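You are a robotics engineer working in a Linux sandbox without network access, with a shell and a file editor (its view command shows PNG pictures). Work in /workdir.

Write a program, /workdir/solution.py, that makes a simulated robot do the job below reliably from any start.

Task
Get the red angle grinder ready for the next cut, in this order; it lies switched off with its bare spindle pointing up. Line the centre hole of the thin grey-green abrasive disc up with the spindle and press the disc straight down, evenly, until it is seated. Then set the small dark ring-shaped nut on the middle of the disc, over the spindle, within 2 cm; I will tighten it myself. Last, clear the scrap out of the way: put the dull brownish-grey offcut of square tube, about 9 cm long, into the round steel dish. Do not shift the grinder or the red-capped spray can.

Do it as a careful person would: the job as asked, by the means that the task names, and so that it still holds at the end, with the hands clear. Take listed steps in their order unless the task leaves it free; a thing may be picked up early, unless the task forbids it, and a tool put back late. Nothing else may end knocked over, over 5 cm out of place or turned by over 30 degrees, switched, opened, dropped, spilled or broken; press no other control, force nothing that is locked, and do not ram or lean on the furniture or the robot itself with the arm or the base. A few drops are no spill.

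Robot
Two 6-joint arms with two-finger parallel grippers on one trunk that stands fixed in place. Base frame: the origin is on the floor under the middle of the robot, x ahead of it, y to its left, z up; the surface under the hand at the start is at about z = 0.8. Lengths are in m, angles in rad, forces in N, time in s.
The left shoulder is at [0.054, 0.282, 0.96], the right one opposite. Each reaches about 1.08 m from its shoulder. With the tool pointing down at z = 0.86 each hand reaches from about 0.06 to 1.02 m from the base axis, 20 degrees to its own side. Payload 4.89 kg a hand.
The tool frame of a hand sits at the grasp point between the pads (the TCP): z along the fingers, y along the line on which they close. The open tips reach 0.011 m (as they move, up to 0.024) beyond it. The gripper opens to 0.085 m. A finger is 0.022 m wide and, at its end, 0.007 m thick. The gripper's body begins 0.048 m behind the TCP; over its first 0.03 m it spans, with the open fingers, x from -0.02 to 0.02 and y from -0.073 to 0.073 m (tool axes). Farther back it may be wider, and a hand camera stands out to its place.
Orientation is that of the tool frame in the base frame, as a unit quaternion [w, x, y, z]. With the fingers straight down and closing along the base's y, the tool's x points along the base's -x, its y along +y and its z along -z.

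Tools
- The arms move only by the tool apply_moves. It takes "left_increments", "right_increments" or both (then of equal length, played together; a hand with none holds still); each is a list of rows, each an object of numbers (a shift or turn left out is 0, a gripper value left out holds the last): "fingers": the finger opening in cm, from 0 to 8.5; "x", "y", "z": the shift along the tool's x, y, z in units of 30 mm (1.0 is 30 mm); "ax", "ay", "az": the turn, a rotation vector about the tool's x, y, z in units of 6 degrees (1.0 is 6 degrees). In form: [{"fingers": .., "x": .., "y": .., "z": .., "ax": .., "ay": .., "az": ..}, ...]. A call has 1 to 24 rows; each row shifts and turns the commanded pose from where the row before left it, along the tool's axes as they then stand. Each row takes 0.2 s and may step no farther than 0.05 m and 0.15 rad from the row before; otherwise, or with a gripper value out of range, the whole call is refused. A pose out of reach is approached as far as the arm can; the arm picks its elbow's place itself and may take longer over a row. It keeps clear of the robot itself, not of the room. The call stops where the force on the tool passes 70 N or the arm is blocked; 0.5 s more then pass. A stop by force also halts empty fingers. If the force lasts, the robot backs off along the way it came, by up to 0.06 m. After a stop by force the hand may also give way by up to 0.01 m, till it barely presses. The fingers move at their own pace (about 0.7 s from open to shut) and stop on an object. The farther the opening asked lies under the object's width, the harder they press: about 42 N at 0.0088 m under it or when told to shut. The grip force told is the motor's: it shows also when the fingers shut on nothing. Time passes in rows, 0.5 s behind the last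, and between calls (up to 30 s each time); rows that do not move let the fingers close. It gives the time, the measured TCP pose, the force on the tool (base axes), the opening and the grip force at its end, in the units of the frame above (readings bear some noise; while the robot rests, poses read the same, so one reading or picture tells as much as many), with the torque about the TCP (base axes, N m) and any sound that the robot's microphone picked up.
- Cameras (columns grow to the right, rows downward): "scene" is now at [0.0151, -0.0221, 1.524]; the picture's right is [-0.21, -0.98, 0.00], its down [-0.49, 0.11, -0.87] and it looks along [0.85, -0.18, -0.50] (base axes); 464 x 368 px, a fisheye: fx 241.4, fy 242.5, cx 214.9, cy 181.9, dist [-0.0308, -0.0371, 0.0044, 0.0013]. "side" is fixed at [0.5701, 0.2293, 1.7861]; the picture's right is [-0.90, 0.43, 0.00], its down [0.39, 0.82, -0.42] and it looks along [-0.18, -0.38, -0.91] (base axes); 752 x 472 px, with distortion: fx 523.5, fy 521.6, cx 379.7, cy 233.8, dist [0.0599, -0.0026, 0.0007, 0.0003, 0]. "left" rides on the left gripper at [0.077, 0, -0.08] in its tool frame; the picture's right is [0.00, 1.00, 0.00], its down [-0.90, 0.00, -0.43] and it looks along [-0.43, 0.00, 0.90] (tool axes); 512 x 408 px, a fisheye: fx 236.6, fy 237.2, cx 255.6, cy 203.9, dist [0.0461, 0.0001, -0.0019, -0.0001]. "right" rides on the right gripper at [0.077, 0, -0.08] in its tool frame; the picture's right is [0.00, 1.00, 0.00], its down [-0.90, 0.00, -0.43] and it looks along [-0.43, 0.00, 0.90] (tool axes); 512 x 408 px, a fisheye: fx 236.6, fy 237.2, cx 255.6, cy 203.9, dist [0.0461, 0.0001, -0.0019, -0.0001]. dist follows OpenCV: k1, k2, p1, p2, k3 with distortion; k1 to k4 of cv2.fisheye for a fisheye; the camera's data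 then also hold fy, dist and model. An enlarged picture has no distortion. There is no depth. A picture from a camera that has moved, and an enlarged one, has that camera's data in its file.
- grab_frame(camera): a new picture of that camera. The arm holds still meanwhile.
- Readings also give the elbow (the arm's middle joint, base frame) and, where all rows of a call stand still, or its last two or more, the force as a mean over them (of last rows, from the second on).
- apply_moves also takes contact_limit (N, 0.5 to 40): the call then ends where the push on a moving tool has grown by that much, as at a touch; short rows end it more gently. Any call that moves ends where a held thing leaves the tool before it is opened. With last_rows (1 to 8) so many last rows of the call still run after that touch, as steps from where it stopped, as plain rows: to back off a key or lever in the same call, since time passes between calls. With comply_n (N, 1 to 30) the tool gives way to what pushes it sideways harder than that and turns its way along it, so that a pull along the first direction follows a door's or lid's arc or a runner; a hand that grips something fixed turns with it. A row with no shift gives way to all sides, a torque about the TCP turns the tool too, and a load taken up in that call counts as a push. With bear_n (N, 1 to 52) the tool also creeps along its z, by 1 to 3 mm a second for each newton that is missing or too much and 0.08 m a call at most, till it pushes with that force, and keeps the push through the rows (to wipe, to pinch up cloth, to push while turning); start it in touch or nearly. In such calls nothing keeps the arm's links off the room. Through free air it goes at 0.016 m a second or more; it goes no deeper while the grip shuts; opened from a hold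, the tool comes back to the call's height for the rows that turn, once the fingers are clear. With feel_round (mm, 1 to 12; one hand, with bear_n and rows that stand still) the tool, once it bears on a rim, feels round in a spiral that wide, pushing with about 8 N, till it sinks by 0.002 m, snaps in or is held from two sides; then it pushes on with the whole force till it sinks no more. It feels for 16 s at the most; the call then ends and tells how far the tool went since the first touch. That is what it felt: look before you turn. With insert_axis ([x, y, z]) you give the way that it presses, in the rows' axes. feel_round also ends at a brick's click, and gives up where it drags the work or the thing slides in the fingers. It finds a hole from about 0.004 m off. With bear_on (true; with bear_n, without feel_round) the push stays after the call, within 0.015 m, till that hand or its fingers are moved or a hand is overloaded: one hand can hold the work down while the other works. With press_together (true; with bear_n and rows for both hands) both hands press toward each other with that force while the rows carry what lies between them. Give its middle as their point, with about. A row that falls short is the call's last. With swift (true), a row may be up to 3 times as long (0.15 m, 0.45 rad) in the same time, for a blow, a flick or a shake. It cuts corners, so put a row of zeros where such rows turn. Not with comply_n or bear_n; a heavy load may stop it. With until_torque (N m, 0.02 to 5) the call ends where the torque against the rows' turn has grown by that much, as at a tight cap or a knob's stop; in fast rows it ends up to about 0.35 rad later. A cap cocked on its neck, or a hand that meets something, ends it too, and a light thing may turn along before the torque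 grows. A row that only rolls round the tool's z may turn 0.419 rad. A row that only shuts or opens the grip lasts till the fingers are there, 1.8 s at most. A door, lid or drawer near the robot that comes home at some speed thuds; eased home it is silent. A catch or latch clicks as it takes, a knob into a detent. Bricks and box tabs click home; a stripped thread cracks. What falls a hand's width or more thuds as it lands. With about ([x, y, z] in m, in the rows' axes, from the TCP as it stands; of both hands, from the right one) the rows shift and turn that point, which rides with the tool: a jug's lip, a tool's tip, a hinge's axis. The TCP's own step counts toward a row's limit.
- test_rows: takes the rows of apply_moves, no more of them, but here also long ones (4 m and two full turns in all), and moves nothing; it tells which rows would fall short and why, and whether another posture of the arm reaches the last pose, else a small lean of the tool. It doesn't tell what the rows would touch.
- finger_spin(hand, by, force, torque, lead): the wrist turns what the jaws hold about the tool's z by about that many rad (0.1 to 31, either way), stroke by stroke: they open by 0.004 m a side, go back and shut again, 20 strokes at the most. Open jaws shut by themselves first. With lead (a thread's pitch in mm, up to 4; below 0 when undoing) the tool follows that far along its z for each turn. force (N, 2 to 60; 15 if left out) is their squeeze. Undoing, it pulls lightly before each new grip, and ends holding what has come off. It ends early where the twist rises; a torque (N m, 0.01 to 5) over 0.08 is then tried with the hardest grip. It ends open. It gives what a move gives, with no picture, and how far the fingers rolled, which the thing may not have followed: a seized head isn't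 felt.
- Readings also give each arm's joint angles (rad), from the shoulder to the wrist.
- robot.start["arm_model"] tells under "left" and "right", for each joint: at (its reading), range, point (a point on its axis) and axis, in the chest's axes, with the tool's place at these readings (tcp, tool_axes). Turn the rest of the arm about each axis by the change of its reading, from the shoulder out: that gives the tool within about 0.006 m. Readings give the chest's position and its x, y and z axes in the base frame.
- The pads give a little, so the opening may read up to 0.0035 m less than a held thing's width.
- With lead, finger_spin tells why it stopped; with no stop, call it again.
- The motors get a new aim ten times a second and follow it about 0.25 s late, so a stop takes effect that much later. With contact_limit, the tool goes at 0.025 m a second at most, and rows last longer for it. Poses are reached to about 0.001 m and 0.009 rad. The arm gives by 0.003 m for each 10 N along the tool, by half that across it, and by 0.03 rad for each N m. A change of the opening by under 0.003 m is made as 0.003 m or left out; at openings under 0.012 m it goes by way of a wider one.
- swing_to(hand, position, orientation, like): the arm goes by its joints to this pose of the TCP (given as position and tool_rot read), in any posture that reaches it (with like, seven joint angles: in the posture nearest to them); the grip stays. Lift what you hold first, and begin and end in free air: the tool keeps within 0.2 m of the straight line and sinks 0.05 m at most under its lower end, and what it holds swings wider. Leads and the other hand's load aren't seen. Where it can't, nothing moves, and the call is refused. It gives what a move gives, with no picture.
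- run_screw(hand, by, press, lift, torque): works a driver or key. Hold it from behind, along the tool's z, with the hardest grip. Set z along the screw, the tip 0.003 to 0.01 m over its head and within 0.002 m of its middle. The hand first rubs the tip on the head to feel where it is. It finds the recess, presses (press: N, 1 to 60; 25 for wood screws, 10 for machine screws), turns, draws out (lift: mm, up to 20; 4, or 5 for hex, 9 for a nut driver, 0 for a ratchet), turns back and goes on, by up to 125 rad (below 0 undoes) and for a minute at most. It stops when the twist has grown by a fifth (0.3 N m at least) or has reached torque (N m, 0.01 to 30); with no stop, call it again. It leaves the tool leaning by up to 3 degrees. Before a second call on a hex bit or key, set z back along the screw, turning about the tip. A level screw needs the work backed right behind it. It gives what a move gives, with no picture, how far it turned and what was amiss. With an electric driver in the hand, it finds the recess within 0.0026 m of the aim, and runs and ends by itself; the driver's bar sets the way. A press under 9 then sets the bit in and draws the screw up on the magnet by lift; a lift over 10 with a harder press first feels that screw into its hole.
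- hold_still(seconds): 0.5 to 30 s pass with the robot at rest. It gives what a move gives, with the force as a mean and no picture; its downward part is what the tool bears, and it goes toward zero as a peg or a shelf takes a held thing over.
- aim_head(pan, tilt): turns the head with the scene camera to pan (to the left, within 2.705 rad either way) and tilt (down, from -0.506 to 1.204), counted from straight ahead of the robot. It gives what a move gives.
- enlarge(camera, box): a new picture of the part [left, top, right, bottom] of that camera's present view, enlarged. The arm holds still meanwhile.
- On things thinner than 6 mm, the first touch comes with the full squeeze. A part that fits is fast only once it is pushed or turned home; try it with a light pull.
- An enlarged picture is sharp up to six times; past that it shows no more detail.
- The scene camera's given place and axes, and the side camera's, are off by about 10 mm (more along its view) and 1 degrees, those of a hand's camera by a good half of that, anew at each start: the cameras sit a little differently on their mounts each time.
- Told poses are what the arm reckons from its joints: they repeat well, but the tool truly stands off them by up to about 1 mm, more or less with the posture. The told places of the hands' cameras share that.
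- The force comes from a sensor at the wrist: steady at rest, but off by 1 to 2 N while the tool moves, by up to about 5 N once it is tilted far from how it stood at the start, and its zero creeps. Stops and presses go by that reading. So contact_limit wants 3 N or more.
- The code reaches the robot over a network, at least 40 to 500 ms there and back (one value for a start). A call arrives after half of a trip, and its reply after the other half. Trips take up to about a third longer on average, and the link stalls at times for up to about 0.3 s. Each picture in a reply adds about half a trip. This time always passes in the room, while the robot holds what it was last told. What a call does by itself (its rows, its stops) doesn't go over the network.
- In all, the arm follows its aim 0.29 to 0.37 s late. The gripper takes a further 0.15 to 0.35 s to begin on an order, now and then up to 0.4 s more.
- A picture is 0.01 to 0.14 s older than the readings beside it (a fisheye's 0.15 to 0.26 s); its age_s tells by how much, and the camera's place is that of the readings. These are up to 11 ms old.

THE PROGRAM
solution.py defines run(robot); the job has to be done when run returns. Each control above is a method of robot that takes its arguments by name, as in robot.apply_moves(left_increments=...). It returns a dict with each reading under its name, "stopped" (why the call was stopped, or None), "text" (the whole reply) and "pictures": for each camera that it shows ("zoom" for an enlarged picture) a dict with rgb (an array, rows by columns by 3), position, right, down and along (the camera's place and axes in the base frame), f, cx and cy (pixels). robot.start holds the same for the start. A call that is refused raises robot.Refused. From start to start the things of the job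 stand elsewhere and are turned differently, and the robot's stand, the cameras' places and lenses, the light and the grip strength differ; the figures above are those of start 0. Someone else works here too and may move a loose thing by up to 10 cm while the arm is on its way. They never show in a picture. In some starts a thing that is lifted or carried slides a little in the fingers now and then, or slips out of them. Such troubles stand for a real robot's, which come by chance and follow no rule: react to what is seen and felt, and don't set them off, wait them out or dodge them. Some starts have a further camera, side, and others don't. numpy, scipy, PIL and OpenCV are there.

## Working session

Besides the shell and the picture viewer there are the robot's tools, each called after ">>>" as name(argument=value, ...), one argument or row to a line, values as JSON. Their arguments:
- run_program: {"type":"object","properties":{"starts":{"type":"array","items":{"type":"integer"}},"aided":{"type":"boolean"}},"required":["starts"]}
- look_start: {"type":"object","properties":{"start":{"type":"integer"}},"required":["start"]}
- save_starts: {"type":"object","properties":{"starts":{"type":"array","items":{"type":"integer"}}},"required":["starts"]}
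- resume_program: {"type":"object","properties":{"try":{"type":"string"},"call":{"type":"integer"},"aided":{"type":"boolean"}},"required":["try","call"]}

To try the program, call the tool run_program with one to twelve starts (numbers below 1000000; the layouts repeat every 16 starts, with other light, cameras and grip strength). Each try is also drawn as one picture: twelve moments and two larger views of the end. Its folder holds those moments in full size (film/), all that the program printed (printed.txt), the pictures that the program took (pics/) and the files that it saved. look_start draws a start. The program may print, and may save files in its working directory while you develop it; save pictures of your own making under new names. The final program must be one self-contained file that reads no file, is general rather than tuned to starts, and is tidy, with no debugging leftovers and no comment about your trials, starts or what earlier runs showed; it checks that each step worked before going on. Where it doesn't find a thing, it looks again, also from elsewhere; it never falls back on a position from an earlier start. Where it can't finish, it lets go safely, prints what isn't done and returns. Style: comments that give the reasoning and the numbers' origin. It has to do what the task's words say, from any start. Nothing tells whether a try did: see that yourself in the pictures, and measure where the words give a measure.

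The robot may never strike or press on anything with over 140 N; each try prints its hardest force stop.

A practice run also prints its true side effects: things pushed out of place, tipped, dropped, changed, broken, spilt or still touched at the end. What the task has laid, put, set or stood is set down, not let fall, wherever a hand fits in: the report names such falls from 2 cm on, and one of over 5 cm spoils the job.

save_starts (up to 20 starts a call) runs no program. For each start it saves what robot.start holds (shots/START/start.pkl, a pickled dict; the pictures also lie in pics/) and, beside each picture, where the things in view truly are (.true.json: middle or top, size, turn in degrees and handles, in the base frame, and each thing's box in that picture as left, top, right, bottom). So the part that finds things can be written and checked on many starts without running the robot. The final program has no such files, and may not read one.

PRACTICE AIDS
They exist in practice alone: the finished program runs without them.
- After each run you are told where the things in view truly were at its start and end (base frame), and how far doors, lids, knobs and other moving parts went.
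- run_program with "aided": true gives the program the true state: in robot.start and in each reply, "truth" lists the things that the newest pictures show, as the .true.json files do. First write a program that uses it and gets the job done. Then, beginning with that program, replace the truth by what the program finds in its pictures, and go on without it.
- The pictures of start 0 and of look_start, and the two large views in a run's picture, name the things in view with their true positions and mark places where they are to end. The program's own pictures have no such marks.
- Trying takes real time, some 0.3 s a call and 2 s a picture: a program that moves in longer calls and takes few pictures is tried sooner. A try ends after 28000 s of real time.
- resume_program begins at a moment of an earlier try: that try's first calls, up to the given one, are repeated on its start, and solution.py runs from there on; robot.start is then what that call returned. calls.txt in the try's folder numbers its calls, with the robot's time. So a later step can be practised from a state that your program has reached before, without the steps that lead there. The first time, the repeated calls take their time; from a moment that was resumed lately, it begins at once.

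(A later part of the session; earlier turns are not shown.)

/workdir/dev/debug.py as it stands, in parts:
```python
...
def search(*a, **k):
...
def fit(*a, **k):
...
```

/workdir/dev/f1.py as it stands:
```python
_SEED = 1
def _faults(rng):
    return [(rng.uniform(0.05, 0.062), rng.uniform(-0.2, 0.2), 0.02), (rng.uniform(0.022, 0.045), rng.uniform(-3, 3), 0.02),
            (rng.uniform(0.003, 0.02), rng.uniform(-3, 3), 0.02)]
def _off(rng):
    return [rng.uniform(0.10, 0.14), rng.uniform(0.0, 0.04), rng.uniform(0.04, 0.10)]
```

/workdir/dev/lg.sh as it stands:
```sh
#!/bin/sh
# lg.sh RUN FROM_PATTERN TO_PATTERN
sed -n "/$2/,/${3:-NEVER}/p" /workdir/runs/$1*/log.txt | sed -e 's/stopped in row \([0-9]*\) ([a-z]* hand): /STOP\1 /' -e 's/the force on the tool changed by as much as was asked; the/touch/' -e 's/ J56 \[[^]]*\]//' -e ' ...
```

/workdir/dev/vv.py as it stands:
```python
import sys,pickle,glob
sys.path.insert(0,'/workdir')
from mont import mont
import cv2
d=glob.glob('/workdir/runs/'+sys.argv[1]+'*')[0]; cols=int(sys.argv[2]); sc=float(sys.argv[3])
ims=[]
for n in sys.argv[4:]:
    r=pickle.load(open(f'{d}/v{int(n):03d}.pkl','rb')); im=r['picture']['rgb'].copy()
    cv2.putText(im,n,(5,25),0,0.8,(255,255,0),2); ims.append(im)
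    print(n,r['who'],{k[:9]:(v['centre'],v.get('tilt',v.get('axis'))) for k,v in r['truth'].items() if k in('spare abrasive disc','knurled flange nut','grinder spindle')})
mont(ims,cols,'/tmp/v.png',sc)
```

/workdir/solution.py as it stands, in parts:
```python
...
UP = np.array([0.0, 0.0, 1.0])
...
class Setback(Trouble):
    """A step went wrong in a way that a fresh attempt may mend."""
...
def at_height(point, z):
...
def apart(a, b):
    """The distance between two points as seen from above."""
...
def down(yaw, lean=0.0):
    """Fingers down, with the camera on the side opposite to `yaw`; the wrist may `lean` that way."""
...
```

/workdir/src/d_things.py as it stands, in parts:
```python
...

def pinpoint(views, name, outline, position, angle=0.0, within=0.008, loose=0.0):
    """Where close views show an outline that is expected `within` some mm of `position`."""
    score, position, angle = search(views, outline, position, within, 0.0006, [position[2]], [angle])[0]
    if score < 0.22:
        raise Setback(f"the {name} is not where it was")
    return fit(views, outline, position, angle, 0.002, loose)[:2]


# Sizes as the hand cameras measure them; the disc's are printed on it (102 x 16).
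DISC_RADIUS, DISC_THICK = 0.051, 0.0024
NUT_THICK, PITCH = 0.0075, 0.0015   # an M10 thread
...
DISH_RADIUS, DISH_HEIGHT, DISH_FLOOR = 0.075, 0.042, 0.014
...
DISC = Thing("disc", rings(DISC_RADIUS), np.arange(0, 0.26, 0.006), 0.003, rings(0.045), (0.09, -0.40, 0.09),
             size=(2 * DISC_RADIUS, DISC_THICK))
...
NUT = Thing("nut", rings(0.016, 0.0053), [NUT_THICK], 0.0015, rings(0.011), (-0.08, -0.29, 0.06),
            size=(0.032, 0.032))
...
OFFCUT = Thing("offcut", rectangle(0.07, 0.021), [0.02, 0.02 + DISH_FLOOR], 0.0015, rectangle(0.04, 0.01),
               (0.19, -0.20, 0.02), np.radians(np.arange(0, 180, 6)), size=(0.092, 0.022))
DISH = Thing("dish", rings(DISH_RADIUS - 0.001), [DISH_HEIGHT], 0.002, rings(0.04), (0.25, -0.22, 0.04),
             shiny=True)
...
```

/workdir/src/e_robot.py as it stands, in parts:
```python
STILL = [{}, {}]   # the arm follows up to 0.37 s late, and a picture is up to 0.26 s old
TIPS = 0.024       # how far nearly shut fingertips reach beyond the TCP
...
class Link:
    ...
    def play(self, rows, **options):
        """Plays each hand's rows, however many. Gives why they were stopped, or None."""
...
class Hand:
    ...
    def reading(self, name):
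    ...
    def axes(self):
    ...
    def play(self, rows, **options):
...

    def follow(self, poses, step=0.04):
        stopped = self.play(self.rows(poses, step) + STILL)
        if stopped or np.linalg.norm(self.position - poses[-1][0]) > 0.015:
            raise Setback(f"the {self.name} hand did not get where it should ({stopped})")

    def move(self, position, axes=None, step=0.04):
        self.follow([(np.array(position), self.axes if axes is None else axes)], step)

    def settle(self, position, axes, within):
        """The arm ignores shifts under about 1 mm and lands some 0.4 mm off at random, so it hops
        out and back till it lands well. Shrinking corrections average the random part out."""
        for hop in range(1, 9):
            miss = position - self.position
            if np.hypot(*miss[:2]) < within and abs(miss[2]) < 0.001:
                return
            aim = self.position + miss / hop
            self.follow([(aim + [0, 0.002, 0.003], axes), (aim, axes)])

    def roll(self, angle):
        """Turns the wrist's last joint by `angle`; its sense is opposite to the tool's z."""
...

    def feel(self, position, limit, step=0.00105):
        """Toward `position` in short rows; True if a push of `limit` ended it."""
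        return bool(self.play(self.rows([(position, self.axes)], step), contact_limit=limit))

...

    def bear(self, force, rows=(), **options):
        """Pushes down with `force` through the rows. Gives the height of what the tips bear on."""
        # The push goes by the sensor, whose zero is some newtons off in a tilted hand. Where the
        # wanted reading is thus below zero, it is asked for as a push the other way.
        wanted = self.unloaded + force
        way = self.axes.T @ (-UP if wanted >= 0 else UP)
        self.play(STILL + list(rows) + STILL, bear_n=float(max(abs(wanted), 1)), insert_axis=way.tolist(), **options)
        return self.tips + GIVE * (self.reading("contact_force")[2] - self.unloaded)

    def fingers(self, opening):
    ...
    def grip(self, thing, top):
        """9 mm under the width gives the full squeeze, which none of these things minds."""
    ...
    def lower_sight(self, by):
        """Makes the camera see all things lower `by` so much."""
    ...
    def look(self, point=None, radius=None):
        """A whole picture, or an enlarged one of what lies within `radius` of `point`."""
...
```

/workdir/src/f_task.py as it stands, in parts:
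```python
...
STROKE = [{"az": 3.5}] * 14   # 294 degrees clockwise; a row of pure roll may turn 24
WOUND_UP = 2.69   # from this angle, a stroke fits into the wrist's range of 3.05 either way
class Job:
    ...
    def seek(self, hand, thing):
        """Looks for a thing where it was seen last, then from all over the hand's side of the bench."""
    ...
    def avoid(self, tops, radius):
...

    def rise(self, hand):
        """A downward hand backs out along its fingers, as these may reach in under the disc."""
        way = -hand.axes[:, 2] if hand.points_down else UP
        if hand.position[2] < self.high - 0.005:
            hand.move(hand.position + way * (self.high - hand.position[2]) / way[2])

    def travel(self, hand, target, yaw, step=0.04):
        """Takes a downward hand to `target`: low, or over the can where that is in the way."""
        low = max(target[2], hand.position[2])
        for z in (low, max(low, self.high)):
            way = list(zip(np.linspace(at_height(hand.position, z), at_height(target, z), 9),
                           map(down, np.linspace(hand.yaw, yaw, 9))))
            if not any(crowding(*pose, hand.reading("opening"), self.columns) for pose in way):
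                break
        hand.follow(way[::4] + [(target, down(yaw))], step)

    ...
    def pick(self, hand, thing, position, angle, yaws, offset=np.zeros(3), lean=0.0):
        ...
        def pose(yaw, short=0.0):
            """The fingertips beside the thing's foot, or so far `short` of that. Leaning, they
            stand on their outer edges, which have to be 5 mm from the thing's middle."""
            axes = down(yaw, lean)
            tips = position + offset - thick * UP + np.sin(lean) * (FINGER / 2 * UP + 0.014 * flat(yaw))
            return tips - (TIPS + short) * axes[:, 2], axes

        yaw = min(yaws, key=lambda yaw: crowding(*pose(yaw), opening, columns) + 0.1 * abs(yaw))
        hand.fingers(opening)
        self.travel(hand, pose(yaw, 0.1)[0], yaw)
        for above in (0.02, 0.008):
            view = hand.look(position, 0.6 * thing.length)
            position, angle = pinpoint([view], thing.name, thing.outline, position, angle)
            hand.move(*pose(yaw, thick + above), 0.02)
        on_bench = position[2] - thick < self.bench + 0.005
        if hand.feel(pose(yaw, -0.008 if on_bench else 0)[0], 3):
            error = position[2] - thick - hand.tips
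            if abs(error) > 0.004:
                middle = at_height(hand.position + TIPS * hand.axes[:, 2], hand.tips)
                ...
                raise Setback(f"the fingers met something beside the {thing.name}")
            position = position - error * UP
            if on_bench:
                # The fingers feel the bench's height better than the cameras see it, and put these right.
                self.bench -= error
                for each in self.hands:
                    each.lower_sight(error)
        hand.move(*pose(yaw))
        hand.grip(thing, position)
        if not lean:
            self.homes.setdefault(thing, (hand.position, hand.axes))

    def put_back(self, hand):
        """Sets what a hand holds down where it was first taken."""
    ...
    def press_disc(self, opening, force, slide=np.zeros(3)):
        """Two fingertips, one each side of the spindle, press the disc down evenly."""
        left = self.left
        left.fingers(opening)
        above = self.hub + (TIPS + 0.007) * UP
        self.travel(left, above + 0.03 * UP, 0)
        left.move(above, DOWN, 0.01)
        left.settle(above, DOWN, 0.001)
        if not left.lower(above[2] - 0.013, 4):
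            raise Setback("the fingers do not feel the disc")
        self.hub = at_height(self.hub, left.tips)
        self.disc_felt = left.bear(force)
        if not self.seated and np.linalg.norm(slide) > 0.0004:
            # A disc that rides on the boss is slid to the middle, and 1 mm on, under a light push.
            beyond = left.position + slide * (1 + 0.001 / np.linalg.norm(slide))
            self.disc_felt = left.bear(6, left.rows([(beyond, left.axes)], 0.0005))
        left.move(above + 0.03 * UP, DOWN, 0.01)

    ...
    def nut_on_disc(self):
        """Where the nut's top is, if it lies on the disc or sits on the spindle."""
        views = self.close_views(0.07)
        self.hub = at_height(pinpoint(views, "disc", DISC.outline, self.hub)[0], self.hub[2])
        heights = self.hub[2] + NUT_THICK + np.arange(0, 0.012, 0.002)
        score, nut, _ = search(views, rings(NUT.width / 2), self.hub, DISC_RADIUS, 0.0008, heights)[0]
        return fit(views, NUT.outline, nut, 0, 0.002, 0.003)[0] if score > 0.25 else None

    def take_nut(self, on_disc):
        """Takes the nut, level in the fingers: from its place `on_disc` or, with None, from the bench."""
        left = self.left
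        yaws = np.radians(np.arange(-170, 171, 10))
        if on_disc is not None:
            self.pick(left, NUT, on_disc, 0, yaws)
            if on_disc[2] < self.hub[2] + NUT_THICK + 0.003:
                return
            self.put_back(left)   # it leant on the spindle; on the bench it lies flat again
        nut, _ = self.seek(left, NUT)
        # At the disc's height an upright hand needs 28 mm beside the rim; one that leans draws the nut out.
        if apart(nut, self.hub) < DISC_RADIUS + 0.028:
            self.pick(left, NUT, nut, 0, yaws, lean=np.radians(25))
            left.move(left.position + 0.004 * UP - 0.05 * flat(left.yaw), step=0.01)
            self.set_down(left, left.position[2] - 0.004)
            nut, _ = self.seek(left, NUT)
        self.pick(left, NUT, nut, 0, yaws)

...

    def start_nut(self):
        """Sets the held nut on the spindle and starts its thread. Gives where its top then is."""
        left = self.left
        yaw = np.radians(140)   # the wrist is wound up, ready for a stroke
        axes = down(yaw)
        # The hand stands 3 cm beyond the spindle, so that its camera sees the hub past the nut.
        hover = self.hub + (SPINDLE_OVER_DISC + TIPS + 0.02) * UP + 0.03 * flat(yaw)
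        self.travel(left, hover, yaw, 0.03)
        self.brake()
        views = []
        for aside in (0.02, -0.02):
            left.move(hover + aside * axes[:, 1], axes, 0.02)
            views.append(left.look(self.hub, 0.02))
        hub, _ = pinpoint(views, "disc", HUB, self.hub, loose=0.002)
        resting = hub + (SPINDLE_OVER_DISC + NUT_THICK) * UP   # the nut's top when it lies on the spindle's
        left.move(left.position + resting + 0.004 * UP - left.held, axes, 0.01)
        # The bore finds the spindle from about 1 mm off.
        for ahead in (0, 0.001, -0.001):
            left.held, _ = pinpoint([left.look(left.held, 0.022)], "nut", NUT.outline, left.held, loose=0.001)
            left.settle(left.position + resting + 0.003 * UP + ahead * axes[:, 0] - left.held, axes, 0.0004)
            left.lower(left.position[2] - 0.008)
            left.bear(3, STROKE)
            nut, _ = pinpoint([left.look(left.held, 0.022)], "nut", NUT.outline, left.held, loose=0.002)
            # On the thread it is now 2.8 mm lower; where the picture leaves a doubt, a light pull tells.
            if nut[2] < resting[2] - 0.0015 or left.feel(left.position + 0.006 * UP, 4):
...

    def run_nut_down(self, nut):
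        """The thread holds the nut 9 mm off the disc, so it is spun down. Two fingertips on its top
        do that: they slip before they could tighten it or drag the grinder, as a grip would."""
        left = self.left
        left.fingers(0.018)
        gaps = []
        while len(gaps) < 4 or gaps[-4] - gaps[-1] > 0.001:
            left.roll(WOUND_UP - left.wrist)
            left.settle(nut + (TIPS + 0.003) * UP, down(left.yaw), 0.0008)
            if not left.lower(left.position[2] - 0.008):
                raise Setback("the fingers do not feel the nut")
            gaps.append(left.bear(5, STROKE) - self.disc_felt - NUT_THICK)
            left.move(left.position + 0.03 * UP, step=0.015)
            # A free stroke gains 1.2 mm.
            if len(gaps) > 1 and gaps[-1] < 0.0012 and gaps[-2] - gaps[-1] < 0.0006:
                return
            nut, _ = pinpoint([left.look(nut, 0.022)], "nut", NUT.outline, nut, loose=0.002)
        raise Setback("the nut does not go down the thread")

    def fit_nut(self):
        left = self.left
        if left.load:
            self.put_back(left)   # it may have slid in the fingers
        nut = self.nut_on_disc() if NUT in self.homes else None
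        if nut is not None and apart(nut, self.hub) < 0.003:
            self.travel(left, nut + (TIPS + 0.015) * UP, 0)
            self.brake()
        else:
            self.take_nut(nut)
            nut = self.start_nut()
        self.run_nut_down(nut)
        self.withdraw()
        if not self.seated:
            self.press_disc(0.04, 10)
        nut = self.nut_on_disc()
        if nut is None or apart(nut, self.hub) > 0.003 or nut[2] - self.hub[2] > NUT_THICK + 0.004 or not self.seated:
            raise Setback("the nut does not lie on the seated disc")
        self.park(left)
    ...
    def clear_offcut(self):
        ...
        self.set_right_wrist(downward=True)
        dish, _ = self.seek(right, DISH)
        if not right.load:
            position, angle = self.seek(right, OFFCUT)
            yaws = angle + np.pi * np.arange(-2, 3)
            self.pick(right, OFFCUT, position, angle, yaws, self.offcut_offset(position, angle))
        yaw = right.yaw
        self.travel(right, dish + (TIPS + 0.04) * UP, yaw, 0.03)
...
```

```bash
cd /workdir; sh dev/lg.sh 029_start0 '#195' | head -14; cat > dev/stat.py <<'EOF'
import re,glob,sys,collections,numpy as np
D=collections.defaultdict(list)
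for r in sys.argv[1:]:
  for f in glob.glob(f'/workdir/runs/{r}*/log.txt'):
    seen=collections.Counter()
    for l in open(f):
        m=re.match(r'  PIN (\w+):(\d+) (\w+) .*\[([\d.]+) *\] ([\d.]+)( TRUE.*)?\s*$',l)
        if m and 'None None' not in l: D[(m[1],m[3])].append((float(m[4]),float(m[5])))
for k,v in sorted(D.items()):
    v=np.array(v); print(k,len(v),'score',np.sort(v[:,0])[:5],np.median(v[:,0]),'share',np.sort(v[:,1])[:5],np.median(v[:,1]))
EOF
python3 dev/stat.py 024 025 027 028 029; grep -h "start_nut:.* L n[89] .*contact_limit" runs/02[45789]*/log.txt | sed -e 's/.*L n/n/' -e 's/F \[.*limit.: 3}//' | cut -c1-60 | awk '{print $1,$4,$8}' | sort | uniq -c
```

```text
#195 344.7 start_nut:926 L n18 [0.4945 0.1747 0.9031] F [0.6 -0.1 2.4] op 0.0319 {'bear_n': 3.1} RF 3.9 0.8892
 PIN start_nut:927 nut [58] -> [0.4948 0.174 0.8863] 1 [0.34] 0.39 TRUE [0.497 0.175 0.891] 148
#197 346.3 start_nut:930 L n1 [0.4942 0.1746 0.9019] F [-0.5 0.5 0.3] op 0.0403 
#198 347.8 start_nut:931 L n4 [0.4941 0.1747 0.9172] F [-0.3 0.2 0.1] op 0.0403 
#199 350.2 run_nut_down:940 L n1 [0.4936 0.175 0.9173] F [-0.4 0.3 2.3] op 0.0189 
#200 353.5 run_nut_down:943 L n13 [0.4941 0.1748 0.9172] F [-0.3 0.7 0.8] op 0.0189 
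#201 355.0 run_nut_down:944 L n4 [0.4947 0.1743 0.913] F [-0.9 0.8 0.4] op 0.0189 
#202 357.0 run_nut_down:945 L n8 [0.4947 0.1742 0.9094] F [-0.4 0.1 1.0] op 0.0189 cl3 STOP7 touch c 
#203 361.4 run_nut_down:947 L n18 [0.4952 0.174 0.9089] F [2.4 0.6 5.9] op 0.0192 {'bear_n': 5.4} RF 3.8 0.8893
#204 363.1 run_nut_down:948 L n5 [0.4946 0.174 0.9372] F [-0.7 0.2 -0.3] op 0.0189 
 PIN run_nut_down:952 nut [59] -> [0.4848 0.1665 0.8754] 0 [0.31] 0.71 TRUE [0.485 0.151 0.881] 178
#206 366.7 run_nut_down:943 L n13 [0.4948 0.1738 0.9377] F [0.1 0.2 0.6] op 0.0189 
#207 368.2 run_nut_down:944 L n4 [0.487 0.1678 0.9109] F [1.1 5.1 21.6] op 0.0195 
#208 369.7 run_nut_down:944 L n4 [0.4877 0.1668 0.9101] F [3.5 6.7 28.7] op 0.0201 
('clear_offcut', 'dish') 41 score [0.39 0.39 0.41 0.42 0.43] 0.48 share [0.35 0.38 0.39 0.4  0.4 ] 0.6
('clear_offcut', 'offcut') 18 score [0.5  0.51 0.51 0.51 0.56] 0.57 share [0.51 0.52 0.53 0.54 0.55] 0.595
('fit_disc', 'disc') 31 score [0.68 0.68 0.68 0.69 0.69] 0.7 share [0.5  0.51 0.53 0.54 0.55] 0.65
('fit_disc', 'spindle') 47 score [0.65 0.67 0.67 0.68 0.69] 0.7 share [0.47 0.58 0.58 0.6  0.6 ] 0.71
('nut_on_disc', 'disc') 73 score [0.72 0.72 0.73 0.73 0.74] 0.79 share [0.42 0.43 0.44 0.44 0.45] 0.55
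('pick', 'nut') 188 score [0.23 0.3  0.3  0.33 0.34] 0.68 share [0.47 0.48 0.49 0.52 0.52] 0.97
('pick', 'offcut') 87 score [0.51 0.52 0.53 0.53 0.54] 0.64 share [0.43 0.44 0.47 0.48 0.48] 0.64
('put_disc_on_spindle', 'disc') 122 score [0.59 0.59 0.6  0.6  0.6 ] 0.71 share [0.5 0.5 0.5 0.5 0.5] 0.65
('put_disc_on_spindle', 'spindle') 11 score [0.69 0.69 0.7  0.7  0.71] 0.71 share [0.58 0.59 0.63 0.65 0.66] 0.69
('run_nut_down', 'nut') 144 score [0.23 0.23 0.25 0.25 0.27] 0.43 share [0.52 0.59 0.59 0.61 0.62] 0.86
('start_nut', 'disc') 25 score [0.64 0.65 0.66 0.66 0.66] 0.68 share [0.55 0.57 0.58 0.58 0.58] 0.62
('start_nut', 'nut') 49 score [0.23 0.23 0.23 0.24 0.26] 0.41 share [0.39 0.48 0.49 0.5  0.58] 0.91
('take_disc', 'disc') 27 score [0.74 0.74 0.75 0.75 0.75] 0.75 share [0.71 0.72 0.72 0.74 0.74] 0.82
      1 n8 0.9081] 
      1 n8 0.9085] 
      1 n8 0.9105] 7
      1 n8 0.9106] 7
      1 n8 0.9107] 8
      1 n8 0.9108] 7
      1 n8 0.9109] 8
      1 n8 0.9112] 6
      1 n8 0.9113] 7
      2 n8 0.9114] 7
      1 n8 0.9114] 8
      1 n8 0.9116] 6
      2 n8 0.9119] 6
      1 n8 0.911] 6
      1 n8 0.911] 8
      1 n8 0.9122] 8
      1 n8 0.9123] 6
      1 n8 0.9123] 7
      1 n8 0.9125] 8
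      1 n8 0.9128] 5
      1 n8 0.9143] 7
      1 n8 0.9154] 4
      1 n8 0.9154] 5
```

```bash
cd /workdir; grep -E "PIN (run_nut_down|start_nut|pick):[0-9]+ nut.*\[0\.(2|3[0-2])[0-9]* *\]" runs/02[45789]*/log.txt | sed -e 's/guess \[[^]]*\] //' -e 's/runs.//' -e 's/.log.txt: *PIN//' -e 's/  */ /g' | cut -c1-140; grep -l "0.9085\]" runs/02[45789]*/log.txt
```

```text
024_start0 run_nut_down:890 nut [33] -> [0.4927 0.175 0.8933] 0 [0.31] 0.82 TRUE [0.492, 0.175, 0.889] 0
024_start0 run_nut_down:890 nut [35] -> [0.4925 0.1741 0.8912] 0 [0.31] 0.82 TRUE [0.492, 0.175, 0.887] 0
024_start0 run_nut_down:890 nut [36] -> [0.4918 0.1721 0.889 ] 0 [0.29] 0.69 TRUE [0.492, 0.173, 0.886] 2
024_start0 run_nut_down:890 nut [38] -> [0.4923 0.1722 0.8868] 0 [0.28] 0.67 TRUE [0.492, 0.173, 0.883] 2
024_start0 run_nut_down:890 nut [39] -> [0.4923 0.1722 0.8859] 1 [0.25] 0.62 TRUE [0.492, 0.173, 0.882] 2
024_start1 run_nut_down:890 nut [59] -> [0.4919 0.1213 0.8918] 0 [0.32] 0.77 TRUE [0.492, 0.122, 0.888] 2
024_start1 run_nut_down:890 nut [60] -> [0.4918 0.1212 0.8906] 0 [0.32] 0.74 TRUE [0.492, 0.122, 0.886] 2
024_start1 run_nut_down:890 nut [62] -> [0.4917 0.1209 0.8877] 0 [0.32] 0.82 TRUE [0.492, 0.122, 0.884] 2
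024_start1 run_nut_down:890 nut [63] -> [0.4921 0.1211 0.8874] 0 [0.32] 0.65 TRUE [0.492, 0.122, 0.883] 2
024_start1 run_nut_down:890 nut [64] -> [0.492 0.121 0.8864] -1 [0.25] 0.61 TRUE [0.492, 0.122, 0.882] 2
024_start2 run_nut_down:890 nut [34] -> [0.5415 0.1729 0.8935] -1 [0.32] 0.85 TRUE [0.542, 0.173, 0.889] 1
024_start2 run_nut_down:890 nut [36] -> [0.5419 0.1723 0.8918] 0 [0.29] 0.76 TRUE [0.542, 0.173, 0.886] 2
024_start2 run_nut_down:890 nut [37] -> [0.5418 0.1725 0.8907] 0 [0.27] 0.78 TRUE [0.542, 0.173, 0.885] 2
024_start2 run_nut_down:890 nut [38] -> [0.5419 0.1724 0.8894] 0 [0.31] 0.88 TRUE [0.542, 0.173, 0.884] 2
024_start2 run_nut_down:890 nut [39] -> [0.5421 0.1725 0.8883] 0 [0.27] 0.74 TRUE [0.542, 0.173, 0.883] 2
024_start2 run_nut_down:890 nut [40] -> [0.5422 0.1728 0.8886] 5 [0.23] 0.52 TRUE [0.542, 0.173, 0.882] 2
024_start3 run_nut_down:890 nut [41] -> [0.4918 0.1722 0.8906] 0 [0.31] 0.76 TRUE [0.492, 0.172, 0.886] 2
024_start3 run_nut_down:890 nut [42] -> [0.492 0.1722 0.8895] 0 [0.31] 0.74 TRUE [0.492, 0.172, 0.885] 2
024_start3 run_nut_down:890 nut [43] -> [0.4921 0.1721 0.8883] 0 [0.29] 0.84 TRUE [0.492, 0.172, 0.884] 2
024_start3 run_nut_down:890 nut [44] -> [0.4928 0.1723 0.8886] -2 [0.27] 0.59 TRUE [0.492, 0.172, 0.883] 2
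024_start3 run_nut_down:890 nut [45] -> [0.4927 0.1724 0.8878] -5 [0.23] 0.59 TRUE [0.492, 0.172, 0.882] 2
025_start14 start_nut:867 nut [42] -> [0.4381 0.1705 0.8824] 0 [0.24] 0.58 TRUE [0.444, 0.174, 0.882] 180
028_start2 start_nut:906 nut [72] -> [0.5392 0.1724 0.8991] 0 [0.23] 0.5 TRUE [0.54, 0.173, 0.899] 19
028_start2 start_nut:910 nut [73] -> [0.5408 0.1707 0.8943] 0 [0.26] 0.6 TRUE [0.542, 0.171, 0.895] 19
028_start3 start_nut:906 nut [66] -> [0.4904 0.1769 0.9003] -2 [0.23] 0.49 TRUE [0.49, 0.177, 0.898] 29
028_start3 start_nut:910 nut [67] -> None None [0.22] 0.49 TRUE [0.49, 0.172, 0.895] 15
029_start0 start_nut:923 nut [57] -> [0.4903 0.1753 0.8999] -6 [0.23] 0.48 TRUE [0.495, 0.172, 0.904] 147
029_start0 run_nut_down:952 nut [59] -> [0.4848 0.1665 0.8754] 0 [0.31] 0.71 TRUE [0.485, 0.151, 0.881] 178
029_start8 pick:741 nut [53] -> None None [0.22] 0.55 TRUE [0.552, 0.167, 0.889] 148
029_start8 pick:741 nut [58] -> [0.5521 0.1674 0.8945] -3 [0.23] 0.48 TRUE [0.553, 0.167, 0.889] 148
runs/025_start14/log.txt
runs/028_start3/log.txt
runs/029_start0/log.txt
```

```bash
cd /workdir; sh dev/lg.sh 025_start14 'PIN start_nut.*disc' 'set_right_wrist' | head -44; python3 dev/vv.py 025_start14 4 0.6 41 42 43 44
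```

```text
 PIN start_nut:858 disc [39 40] -> [0.4429 0.1739 0.8784] 0 [0.69] 0.63 TRUE [0.444 0.175 0.877] 1
#120 257.8 start_nut:860 L n5 [0.4437 0.1746 0.9172] F [-1.0 0.6 -0.2] op 0.0316 
 PIN start_nut:863 nut [41] -> [0.4424 0.1747 0.9007] 0 [0.5] 0.91 TRUE [0.444 0.175 0.897] 180
#122 260.2 start_nut:864 L n4 [0.4446 0.1738 0.9161] F [-0.3 0.6 -0.3] op 0.0316 
#123 262.1 start_nut:864 L n4 [0.4444 0.1739 0.916] F [-0.5 0.3 -0.4] op 0.0316 
#124 264.8 start_nut:865 L n8 [0.444 0.1736 0.9085] F [-0.4 0.3 0.1] op 0.0316 cl3 
#125 269.6 start_nut:866 L n18 [0.4441 0.1736 0.902] F [0.3 -0.5 3.3] op 0.0311 {'bear_n': 2.6} RF 3.8 0.8902
 PIN start_nut:867 nut [42] -> [0.4381 0.1705 0.8824] 0 [0.24] 0.58 TRUE [0.444 0.174 0.882] 180
#127 271.8 start_nut:870 L n1 [0.4441 0.1736 0.9007] F [-0.5 0.8 0.5] op 0.0403 
#128 273.7 start_nut:871 L n4 [0.4442 0.1735 0.9157] F [-0.6 0.0 -0.2] op 0.0403 
#129 275.4 run_nut_down:881 L n1 [0.4442 0.1735 0.9157] F [-0.4 0.0 -0.3] op 0.0185 
#130 279.0 run_nut_down:884 L n13 [0.4439 0.1737 0.916] F [-0.8 0.6 -0.2] op 0.0185 
#131 280.9 run_nut_down:885 L n4 [0.4386 0.1704 0.9114] F [0.0 0.1 3.9] op 0.0185 
#132 282.8 run_nut_down:885 L n4 [0.4382 0.1714 0.9098] F [-0.9 1.8 4.4] op 0.0188 
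#133 284.6 run_nut_down:885 L n4 [0.4382 0.1711 0.91] F [-1.4 2.2 5.7] op 0.0188 
#134 286.1 run_nut_down:886 L n8 [0.4382 0.1711 0.9101] F [-0.5 0.9 1.0] op 0.0185 cl3 STOP3 touch c 
#135 290.9 run_nut_down:888 L n18 [0.4373 0.1711 0.9097] F [-3.3 2.3 11.3] op 0.0165 {'bear_n': 10.7} RF 1.7 0.8896
#136 293.0 run_nut_down:889 L n5 [0.438 0.1713 0.9355] F [-0.8 0.8 -0.7] op 0.0185 
 PIN run_nut_down:893 nut [43] -> [0.4418 0.1687 0.8827] 11 [0.38] 0.74 TRUE [0.444 0.171 0.882] 178
#138 297.3 run_nut_down:884 L n13 [0.4378 0.1712 0.9356] F [-0.1 0.2 -0.1] op 0.0185 
#139 299.1 run_nut_down:885 L n4 [0.4419 0.1684 0.91] F [-0.1 0.3 1.0] op 0.0185 
#140 300.6 run_nut_down:886 L n8 [0.4419 0.1684 0.91] F [0.0 0.3 0.8] op 0.0185 cl3 STOP3 touch c 
#141 305.4 run_nut_down:888 L n18 [0.4414 0.1683 0.9099] F [-4.9 0.7 7.4] op 0.0188 {'bear_n': 6.0} RF 3.0 0.8896
#142 307.4 run_nut_down:889 L n5 [0.4414 0.1683 0.9383] F [-0.9 0.1 -0.6] op 0.0185 
#143 309.1 withdraw:958 L n1 [0.4414 0.1683 0.9383] F [-1.1 0.3 0.0] op 0.0403 
#144 311.3 rise:653 L n6 [0.4417 0.1684 1.0848] F [-0.6 0.5 -0.3] op 0.0403 
#145 317.1 travel:663 L n24 [0.5196 0.2995 1.1155] F [-1.3 -0.3 0.0] op 0.0403 
#146 320.0 withdraw:961 R n9 [0.4188 0.0831 0.8922] F [-1.7 2.5 0.4] op 0.0 
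#147 322.5 rise:653 R n7 [0.4187 0.0832 1.0852] F [-1.6 1.8 0.0] op 0.0 
#148 325.9 park:671 R n12 [0.5198 -0.2999 1.1147] F [-2.0 2.8 0.1] op 0.0 
#149 328.8 travel:663 L n9 [0.5202 0.2458 0.9791] F [-1.3 0.3 0.2] op 0.0403 
#151 332.0 travel:663 L n8 [0.5201 0.1059 0.9774] F [-0.3 1.0 0.5] op 0.0403 
#153 334.8 travel:663 L n6 [0.5203 0.1764 0.9793] F [-0.5 -0.3 0.2] op 0.0403 
 PIN nut_on_disc:829 disc [44 45 46] -> [0.4438 0.1718 0.8781] 0 [0.77] 0.45 TRUE [0.444 0.171 0.877] 2
 NOD [0.4438 0.1711 0.8858] hub [0.4438 0.1718 0.8781] [0.66 0.18 0.16] TRUE [0.444 0.171 0.882] 178
#155 337.8 rise:653 L n5 [0.5199 0.176 1.085] F [-1.3 0.6 -0.5] op 0.0403 
#156 340.4 travel:663 L n8 [0.5197 0.2998 1.114] F [-0.7 -0.2 -0.2] op 0.0403 
#157 342.5 set_right_wrist:677 R n5 [0.55 -0.2797 1.2201] F [-1.6 2.2 0.1] op 0.0 
41 start_nut:863 {'grinder s': ([0.444, 0.175, 0.875], [0.0, 0.01, 1.0]), 'knurled f': ([0.444, 0.175, 0.897], 180), 'spare abr': ([0.444, 0.175, 0.877], 1)}
42 start_nut:867 {'grinder s': ([0.444, 0.174, 0.875], [0.0, -0.01, 1.0]), 'knurled f': ([0.444, 0.174, 0.882], 180), 'spare abr': ([0.444, 0.174, 0.877], 0)}
43 run_nut_down:893 {'grinder s': ([0.444, 0.171, 0.875], [0.0, -0.03, 1.0]), 'knurled f': ([0.444, 0.171, 0.882], 178), 'spare abr': ([0.444, 0.171, 0.877], 2)}
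44 close_views:646 {'grinder s': ([0.444, 0.172, 0.875], [0.0, -0.03, 1.0]), 'knurled f': ([0.444, 0.171, 0.882], 178), 'spare abr': ([0.444, 0.171, 0.877], 2)}
```

View /tmp/v.png

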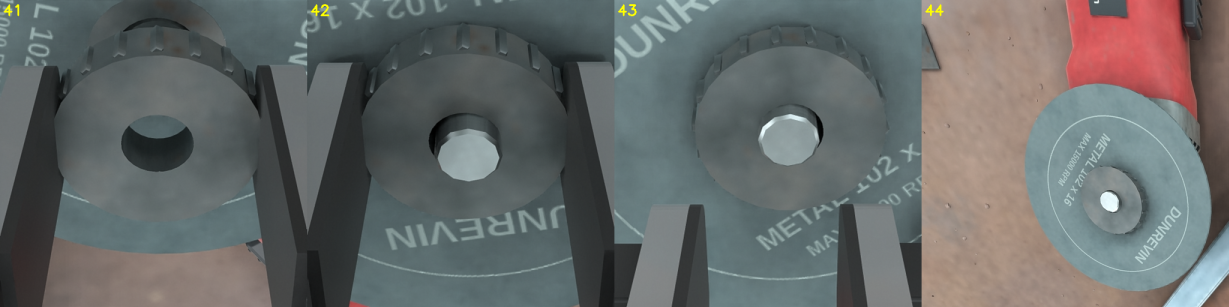

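```bash
cd /workdir; sh dev/lg.sh 029_start8 'INJ offcut r 0.070' | grep -v -e withdraw -e 'rise:' -e seek: | head -22; grep -h "FIND offcut" runs/029_start[81]*/log.txt | cut -c1-150 | head -14
```

```text
INJ offcut r 0.070 TRUE [0.44 -0.197 0.825] 90 TRUE [0.43 -0.2 0.821] 0
!! TROUBLE _travel2:1180 injected
#356 669.9 travel:685 L n6 [0.5205 0.2996 1.1166] F [0.4 0.6 0.7] op 0.0403 
#358 674.4 travel:685 R n10 [0.5204 -0.3002 1.1156] F [-0.4 -0.1 -0.9] op 0.0403 
 FIND dish [102 103 104] -> [ 0.4315 -0.1986 0.8403] 11 [0.64 0.22 0.22] 0.39 TRUE [0.43 -0.2 0.821] 0
 FIND offcut [105 106 107] -> [ 0.4327 -0.2011 0.8279] 32 [0.59 0.43 0.4 ] 0.54 TRUE [0.44 -0.197 0.825] 90
#371 691.4 pick:737 R n1 [0.4454 -0.2681 1.0985] F [-0.4 0.1 -0.8] op 0.0364 
#372 694.6 travel:685 R n12 [0.4235 -0.2064 0.9319] F [-0.5 0.0 -0.8] op 0.0364 
 PIN pick:741 offcut [108] -> [ 0.4329 -0.1999 0.8279] 32 [0.66] 0.59 TRUE [0.44 -0.197 0.825] 90
#374 697.1 pick:742 R n6 [0.4239 -0.2058 0.8721] F [-0.2 -0.1 -0.6] op 0.0364 
 PIN pick:741 offcut [109] -> [ 0.4339 -0.1997 0.8279] 32 [0.65] 0.94 TRUE [0.44 -0.197 0.825] 90
#376 698.9 pick:742 R n3 [0.4249 -0.2053 0.8598] F [-0.1 -0.4 -0.5] op 0.0364 
#377 704.6 pick:744 R n24 [0.4256 -0.2053 0.8368] F [0.0 -0.4 -0.3] op 0.0364 cl3 STOP24 touch 
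!! TROUBLE pick:749 the fingers met something beside the offcut
#379 708.4 travel:685 L n6 [0.5203 0.2998 1.1159] F [0.0 0.1 1.0] op 0.0403 
#381 713.6 travel:685 R n8 [0.5211 -0.2995 1.1156] F [-0.9 -0.1 -1.0] op 0.0403 
 FIND dish [110 111 112] -> [ 0.4316 -0.1986 0.8403] 0 [0.63 0.22 0.21] 0.51 TRUE [0.43 -0.2 0.821] 0
 FIND offcut [113 114 115] -> [ 0.4316 -0.2019 0.8267] 32 [0.54 0.43 0.42] 0.5 TRUE [0.44 -0.197 0.825] 90
#394 730.4 pick:737 R n1 [0.4624 -0.2605 1.0972] F [0.1 -0.1 -0.8] op 0.0364 
#395 733.7 travel:685 R n12 [0.4226 -0.207 0.9313] F [-0.5 0.1 -0.5] op 0.0364 
 PIN pick:741 offcut [116] -> [ 0.4335 -0.2 0.8267] 32 [0.67] 0.6 TRUE [0.44 -0.197 0.825] 90
#397 736.1 pick:742 R n6 [0.4243 -0.2058 0.8709] F [-0.2 -0.3 -0.8] op 0.0364 
  FIND offcut [0, 1, 2, 3, 4, 5, 6, 7] -> [ 0.3503 -0.0253  0.819 ] 90 [0.81 0.61 0.6 ] 0.28 TRUE [0.35, -0.014, 0.81] 0
  FIND offcut [67, 68, 69] -> [ 0.351  -0.0233  0.8212] 90 [0.79 0.57 0.54] 0.51 TRUE [0.35, -0.014, 0.81] 0
  FIND offcut [76, 77, 78] -> [ 0.367  -0.0423  0.819 ] 173 [0.81 0.58 0.56] 0.55 TRUE [0.357, -0.041, 0.81] 0
  FIND offcut [85, 86, 87] -> [ 0.341  -0.1935  0.8331] 174 [0.7  0.62 0.61] 0.63 TRUE [0.331, -0.193, 0.824] 0
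  FIND offcut [94, 95, 96] -> [ 0.3477 -0.2043  0.8321] 173 [0.61 0.51 0.5 ] 0.53 TRUE [0.336, -0.203, 0.824] 180
  FIND offcut [0, 1, 2, 3, 4, 5, 6, 7] -> [ 0.4503 -0.0227  0.817 ] 90 [0.81 0.6  0.59] 0.43 TRUE [0.45, -0.014, 0.81] 0
  FIND offcut [75, 76, 77] -> [ 0.4514 -0.0234  0.8215] 90 [0.78 0.52 0.51] 0.57 TRUE [0.45, -0.014, 0.81] 0
  FIND offcut [84, 85, 86] -> [ 0.364  -0.0784  0.8197] 50 [0.73 0.52 0.51] 0.48 TRUE [0.368, -0.072, 0.81] 0
  FIND offcut [93, 94, 95] -> None None [0.71 0.56 0.43] 0.41 TRUE [0.423, -0.204, 0.824] 0
  FIND offcut [96, 97, 98] -> [ 0.4153 -0.2087  0.8337] 41 [0.66 0.54 0.52] 0.52 TRUE [0.423, -0.204, 0.824] 0
  FIND offcut [105, 106, 107] -> [ 0.4327 -0.2011  0.8279] 32 [0.59 0.43 0.4 ] 0.54 TRUE [0.44, -0.197, 0.825] 90
  FIND offcut [113, 114, 115] -> [ 0.4316 -0.2019  0.8267] 32 [0.54 0.43 0.42] 0.5 TRUE [0.44, -0.197, 0.825] 90
  FIND offcut [121, 122, 123] -> [ 0.4318 -0.2017  0.8265] 32 [0.55 0.43 0.41] 0.52 TRUE [0.44, -0.197, 0.825] 90
  FIND offcut [129, 130, 131] -> [ 0.4344 -0.2001  0.8279] 32 [0.54 0.42 0.39] 0.48 TRUE [0.44, -0.197, 0.825] 90
```

```bash
cd /workdir; grep -hE "PIN start_nut:[0-9]+ nut" runs/02[45789]*/log.txt | grep -v "None None" | sed -e 's/.* \[\(0\.[0-9]*\) *\] \([0-9.]*\) TRUE.*/\2:\1/' | sort | tr '\n' ' '; python3 - <<'EOF'
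import re,glob,numpy as np,collections
D=collections.defaultdict(list)
for f in glob.glob('/workdir/runs/02[457]*/log.txt'):
    for l in open(f):
        m=re.match(r'  PIN (\w+):(\d+) (\w+) \[.*guess \[(.*?)\] -> \[(.*?)\]',l)
        if m: D[(m[1],m[3])].append(np.array(m[5].split(),float)-np.array(m[4].split(),float))
print()
for k,v in sorted(D.items()): print(k,len(v),np.round(1000*np.sort(np.abs(v),0)[-2:].ravel(),1))
EOF
```

```text
0.39:0.34 0.48:0.23 0.49:0.23 0.58:0.24 0.5:0.23 0.6:0.26 0.87:0.41 0.87:0.42 0.88:0.38 0.88:0.4 0.88:0.41 0.88:0.42 0.88:0.44 0.89:0.39 0.91:0.36 0.91:0.37 0.91:0.39 0.91:0.39 0.91:0.41 0.91:0.41 0.91:0.44 0.91:0.44 0.91:0.46 0.91:0.5 0.92:0.37 0.92:0.38 0.92:0.41 0.92:0.41 0.92:0.44 0.92:0.44 0.92:0.44 0.92:0.44 0.92:0.5 0.93:0.36 0.93:0.37 0.93:0.41 0.93:0.41 0.93:0.42 0.93:0.43 0.93:0.49 0.94:0.38 0.9:0.39 0.9:0.4 0.9:0.41 0.9:0.43 0.9:0.44 0.9:0.44 0.9:0.45 0.9:0.46 
('clear_offcut', 'dish') 39 [1.9 4.1 0.  2.3 4.4 0. ]
('clear_offcut', 'offcut') 17 [ 1.9  3.   0.   2.2 11.2  0. ]
('fit_disc', 'disc') 21 [0.5 0.5 0.  0.7 0.5 0. ]
('fit_disc', 'spindle') 37 [1.2 1.  1.6 1.2 1.2 1.7]
('nut_on_disc', 'disc') 23 [0.7 3.7 0.  0.9 4.2 0. ]
('pick', 'nut') 82 [1.4 1.2 0.  1.4 1.2 0. ]
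('pick', 'offcut') 51 [1.6 2.6 0.  1.7 3.  0. ]
('put_disc_on_spindle', 'disc') 86 [1.1 1.7 1.3 1.4 1.7 1.4]
('put_disc_on_spindle', 'spindle') 3 [0.9 0.7 0.2 1.5 1.1 1.1]
('run_nut_down', 'nut') 113 [1.6 2.4 2.  3.7 2.4 2.2]
('start_nut', 'disc') 18 [1.9 2.6 1.5 2.1 2.8 1.6]
('start_nut', 'nut') 36 [1.6 2.  2.4 5.4 2.1 3.1]
('take_disc', 'disc') 19 [1.4 0.8 0.2 2.4 1.4 0.4]
```

```bash
cd /workdir; python3 - <<'EOF'
def sub(path, old, new, count=1):
    s=open(path).read()
    assert s.count(old)>=1, (path, old)
    assert s.count(old)==1 or count!=1, (path, old, s.count(old))
    open(path,'w').write(s.replace(old,new))
def cut(path, a, b, new):
    s=open(path).read(); i=s.index(a); j=s.index(b,i); open(path,'w').write(s[:i]+new+s[j:])
e='src/e_robot.py'; f='src/f_task.py'; d='src/d_things.py'
cut(d,'def pinpoint(','# Sizes as','''def pinpoint(views, name, outline, guess, angle=0.0, within=0.008, loose=0.0, share=0.0):
    """Where close views show an outline, or at least this `share` of it, `within` some mm of `guess`."""
    score, position, angle = search(views, outline, guess, within, 0.0006, [guess[2]], [angle])[0]
    position, angle, seen = fit(views, outline, position, angle, 0.002, loose)
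    # Bare bench and scratches score up to about 0.2.
    if score < 0.22 or seen < share or np.abs(position - guess).max() > within:
        raise Setback(f"the {name} is not where it was")
    return position, angle


''')
cut(e,'    def follow(self','    def move(self','''    def follow(self, poses, step=0.04, **options):
        stopped = self.play(self.rows(poses, step) + STILL, **options)
        if stopped or np.linalg.norm(self.position - poses[-1][0]) > 0.015:
            raise Setback(f"the {self.name} hand did not get where it should ({stopped or 'out of reach'})")

''')
sub(e,'''self.follow([(aim + [0, 0.002, 0.003], axes), (aim, axes)])''','''self.follow([(aim + [0, 0.002, 0.003], axes), (aim, axes)], 0.005, contact_limit=6)''')
cut(e,'    def feel(self','    def bear(self','''    def feel(self, position, axes=None, limit=3, step=0.00105):
        """Toward `position` in short rows; True if a push of `limit` ended it."""
        rows = self.rows([(position, self.axes if axes is None else axes)], step)
        return bool(self.play(rows + STILL, contact_limit=limit))

    def lower(self, z, **options):
        self.unloaded = self.reading("contact_force")[2]
        return z < self.position[2] - 0.001 and self.feel(at_height(self.position, z), **options)

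''')
sub(f,'left.lower(above[2] - 0.013, 4)','left.lower(above[2] - 0.013, limit=4)')
cut(f,'    def rise(self','    def travel(self','''    def rise(self, hand):
        if hand.position[2] > self.high - 0.005:
            return
        if hand.points_down and abs(hand.axes[2, 0]) > 0.2:
            # A leaning hand reaches in under the disc; it backs out along its fingers and straightens up.
            hand.move(hand.position - 0.09 * hand.axes[:, 2], down(hand.yaw), 0.02)
        hand.move(at_height(hand.position, self.high))

''')
cut(f,'''        for above in (0.02, 0.008):''','''        hand.grip(thing, position)''','''        # On the bench the fingers go on till they touch it, since they feel its height better than
        # the cameras see it. The faster steps before that need a higher limit.
        on_bench = position[2] - thick < self.bench + 0.005
        for short in (thick + 0.02, thick + 0.008):
            view = hand.look(position, 0.6 * thing.length)
            position, angle = pinpoint([view], thing.name, thing.outline, position, angle)
            touched = hand.feel(*pose(yaw, short), limit=7, step=0.005)
            if touched:
                break
        if touched or hand.feel(*pose(yaw, -0.008 if on_bench else 0)):
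            error = position[2] - thick - hand.tips
            if -error > thick / 2:
                middle = at_height(hand.position + TIPS * hand.axes[:, 2], hand.tips)
                self.avoid([middle + side * opening / 2 * hand.axes[:, 1] for side in (-1, 1)], 0.005)
                raise Setback(f"the fingers met something beside the {thing.name}")
            position = position - error * UP
            if on_bench and abs(error) < 0.004:
                self.bench -= error
                for each in self.hands:
                    each.lower_sight(error)
        hand.move(*pose(yaw))
''')
sub(f,'''pinpoint(views, "disc", DISC.outline, self.hub)[0], self.hub[2])''','''pinpoint(views, "disc", DISC.outline, self.hub, within=0.02)[0], self.hub[2])''')
sub(f,'''            if on_disc[2] < self.hub[2] + NUT_THICK + 0.003:
                return
            self.put_back(left)   # it leant on the spindle; on the bench it lies flat again
''','''            if apart(on_disc, self.hub) > NUT.width / 2 + 0.008:
                return
            self.put_back(left)   # it may have leant on the spindle; on the bench it lies flat again
''')
cut(f,'''        # The bore finds the spindle from''','''    def run_nut_down(self''','''        # The bore finds the spindle from about 1 mm off. A nut that sits askew shows less of its outline.
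        for ahead in (0, 0.001, -0.001):
            nut = left.held = self.sight_nut(left.held, loose=0.001, share=0.65)
            left.settle(left.position + resting + 0.003 * UP + ahead * axes[:, 0] - nut, axes, 0.0004)
            left.lower(self.disc_felt + TIPS - 0.003)
            if left.tips < self.disc_felt + 0.003:
                return None   # it has slid right down
            left.bear(3, STROKE)
            nut = self.sight_nut(left.held, loose=0.002)
            # On the thread it is now 2.8 mm lower; where the picture leaves a doubt, a light pull tells.
            if nut[2] < resting[2] - 0.0015 or left.feel(left.position + 0.006 * UP, limit=4):
                return nut
            left.roll(WOUND_UP - left.wrist)
        raise Setback("the nut does not go onto the spindle")

''')
sub(f,'''        """Sets the held nut on the spindle and starts its thread. Gives where its top then is."""''',
'''        """Sets the held nut on the spindle. Gives where its top is if the thread holds it up, else None."""''')
sub(f,'''    def start_nut(self):''','''    def sight_nut(self, guess, **options):
        return pinpoint([self.left.look(guess, 0.022)], "nut", NUT.outline, guess, **options)[0]

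    def start_nut(self):''')
sub(f,'''            nut, _ = pinpoint([left.look(nut, 0.022)], "nut", NUT.outline, nut, loose=0.002)
''','''            nut = self.sight_nut(nut, within=0.005, loose=0.002)
''')
sub(f,'''            nut = self.start_nut()
        self.run_nut_down(nut)
''','''            nut = self.start_nut()
            left.fingers(NUT.width + 0.008)
            left.move(left.position + 0.015 * UP, step=0.01)
        if nut is not None:
            self.run_nut_down(nut)
''')
sub(f,'''        dish, _ = self.seek(right, DISH)
        if not right.load:
            position, angle = self.seek(right, OFFCUT)
''','''        dish, _ = self.seek(right, DISH)
        if not right.load:
            position, angle = self.seek(right, OFFCUT)
            if apart(position, dish) < DISH_RADIUS / 2:   # it has fallen in, and is to be set down properly
                position = at_height(position, self.bench + OFFCUT.heights[1])
''')
EOF
cat src/*.py dev/debug.py dev/inject.py dev/f1.py > solution.py; python3 -m pyflakes solution.py
```

```text
python3.13: No module named pyflakes
```

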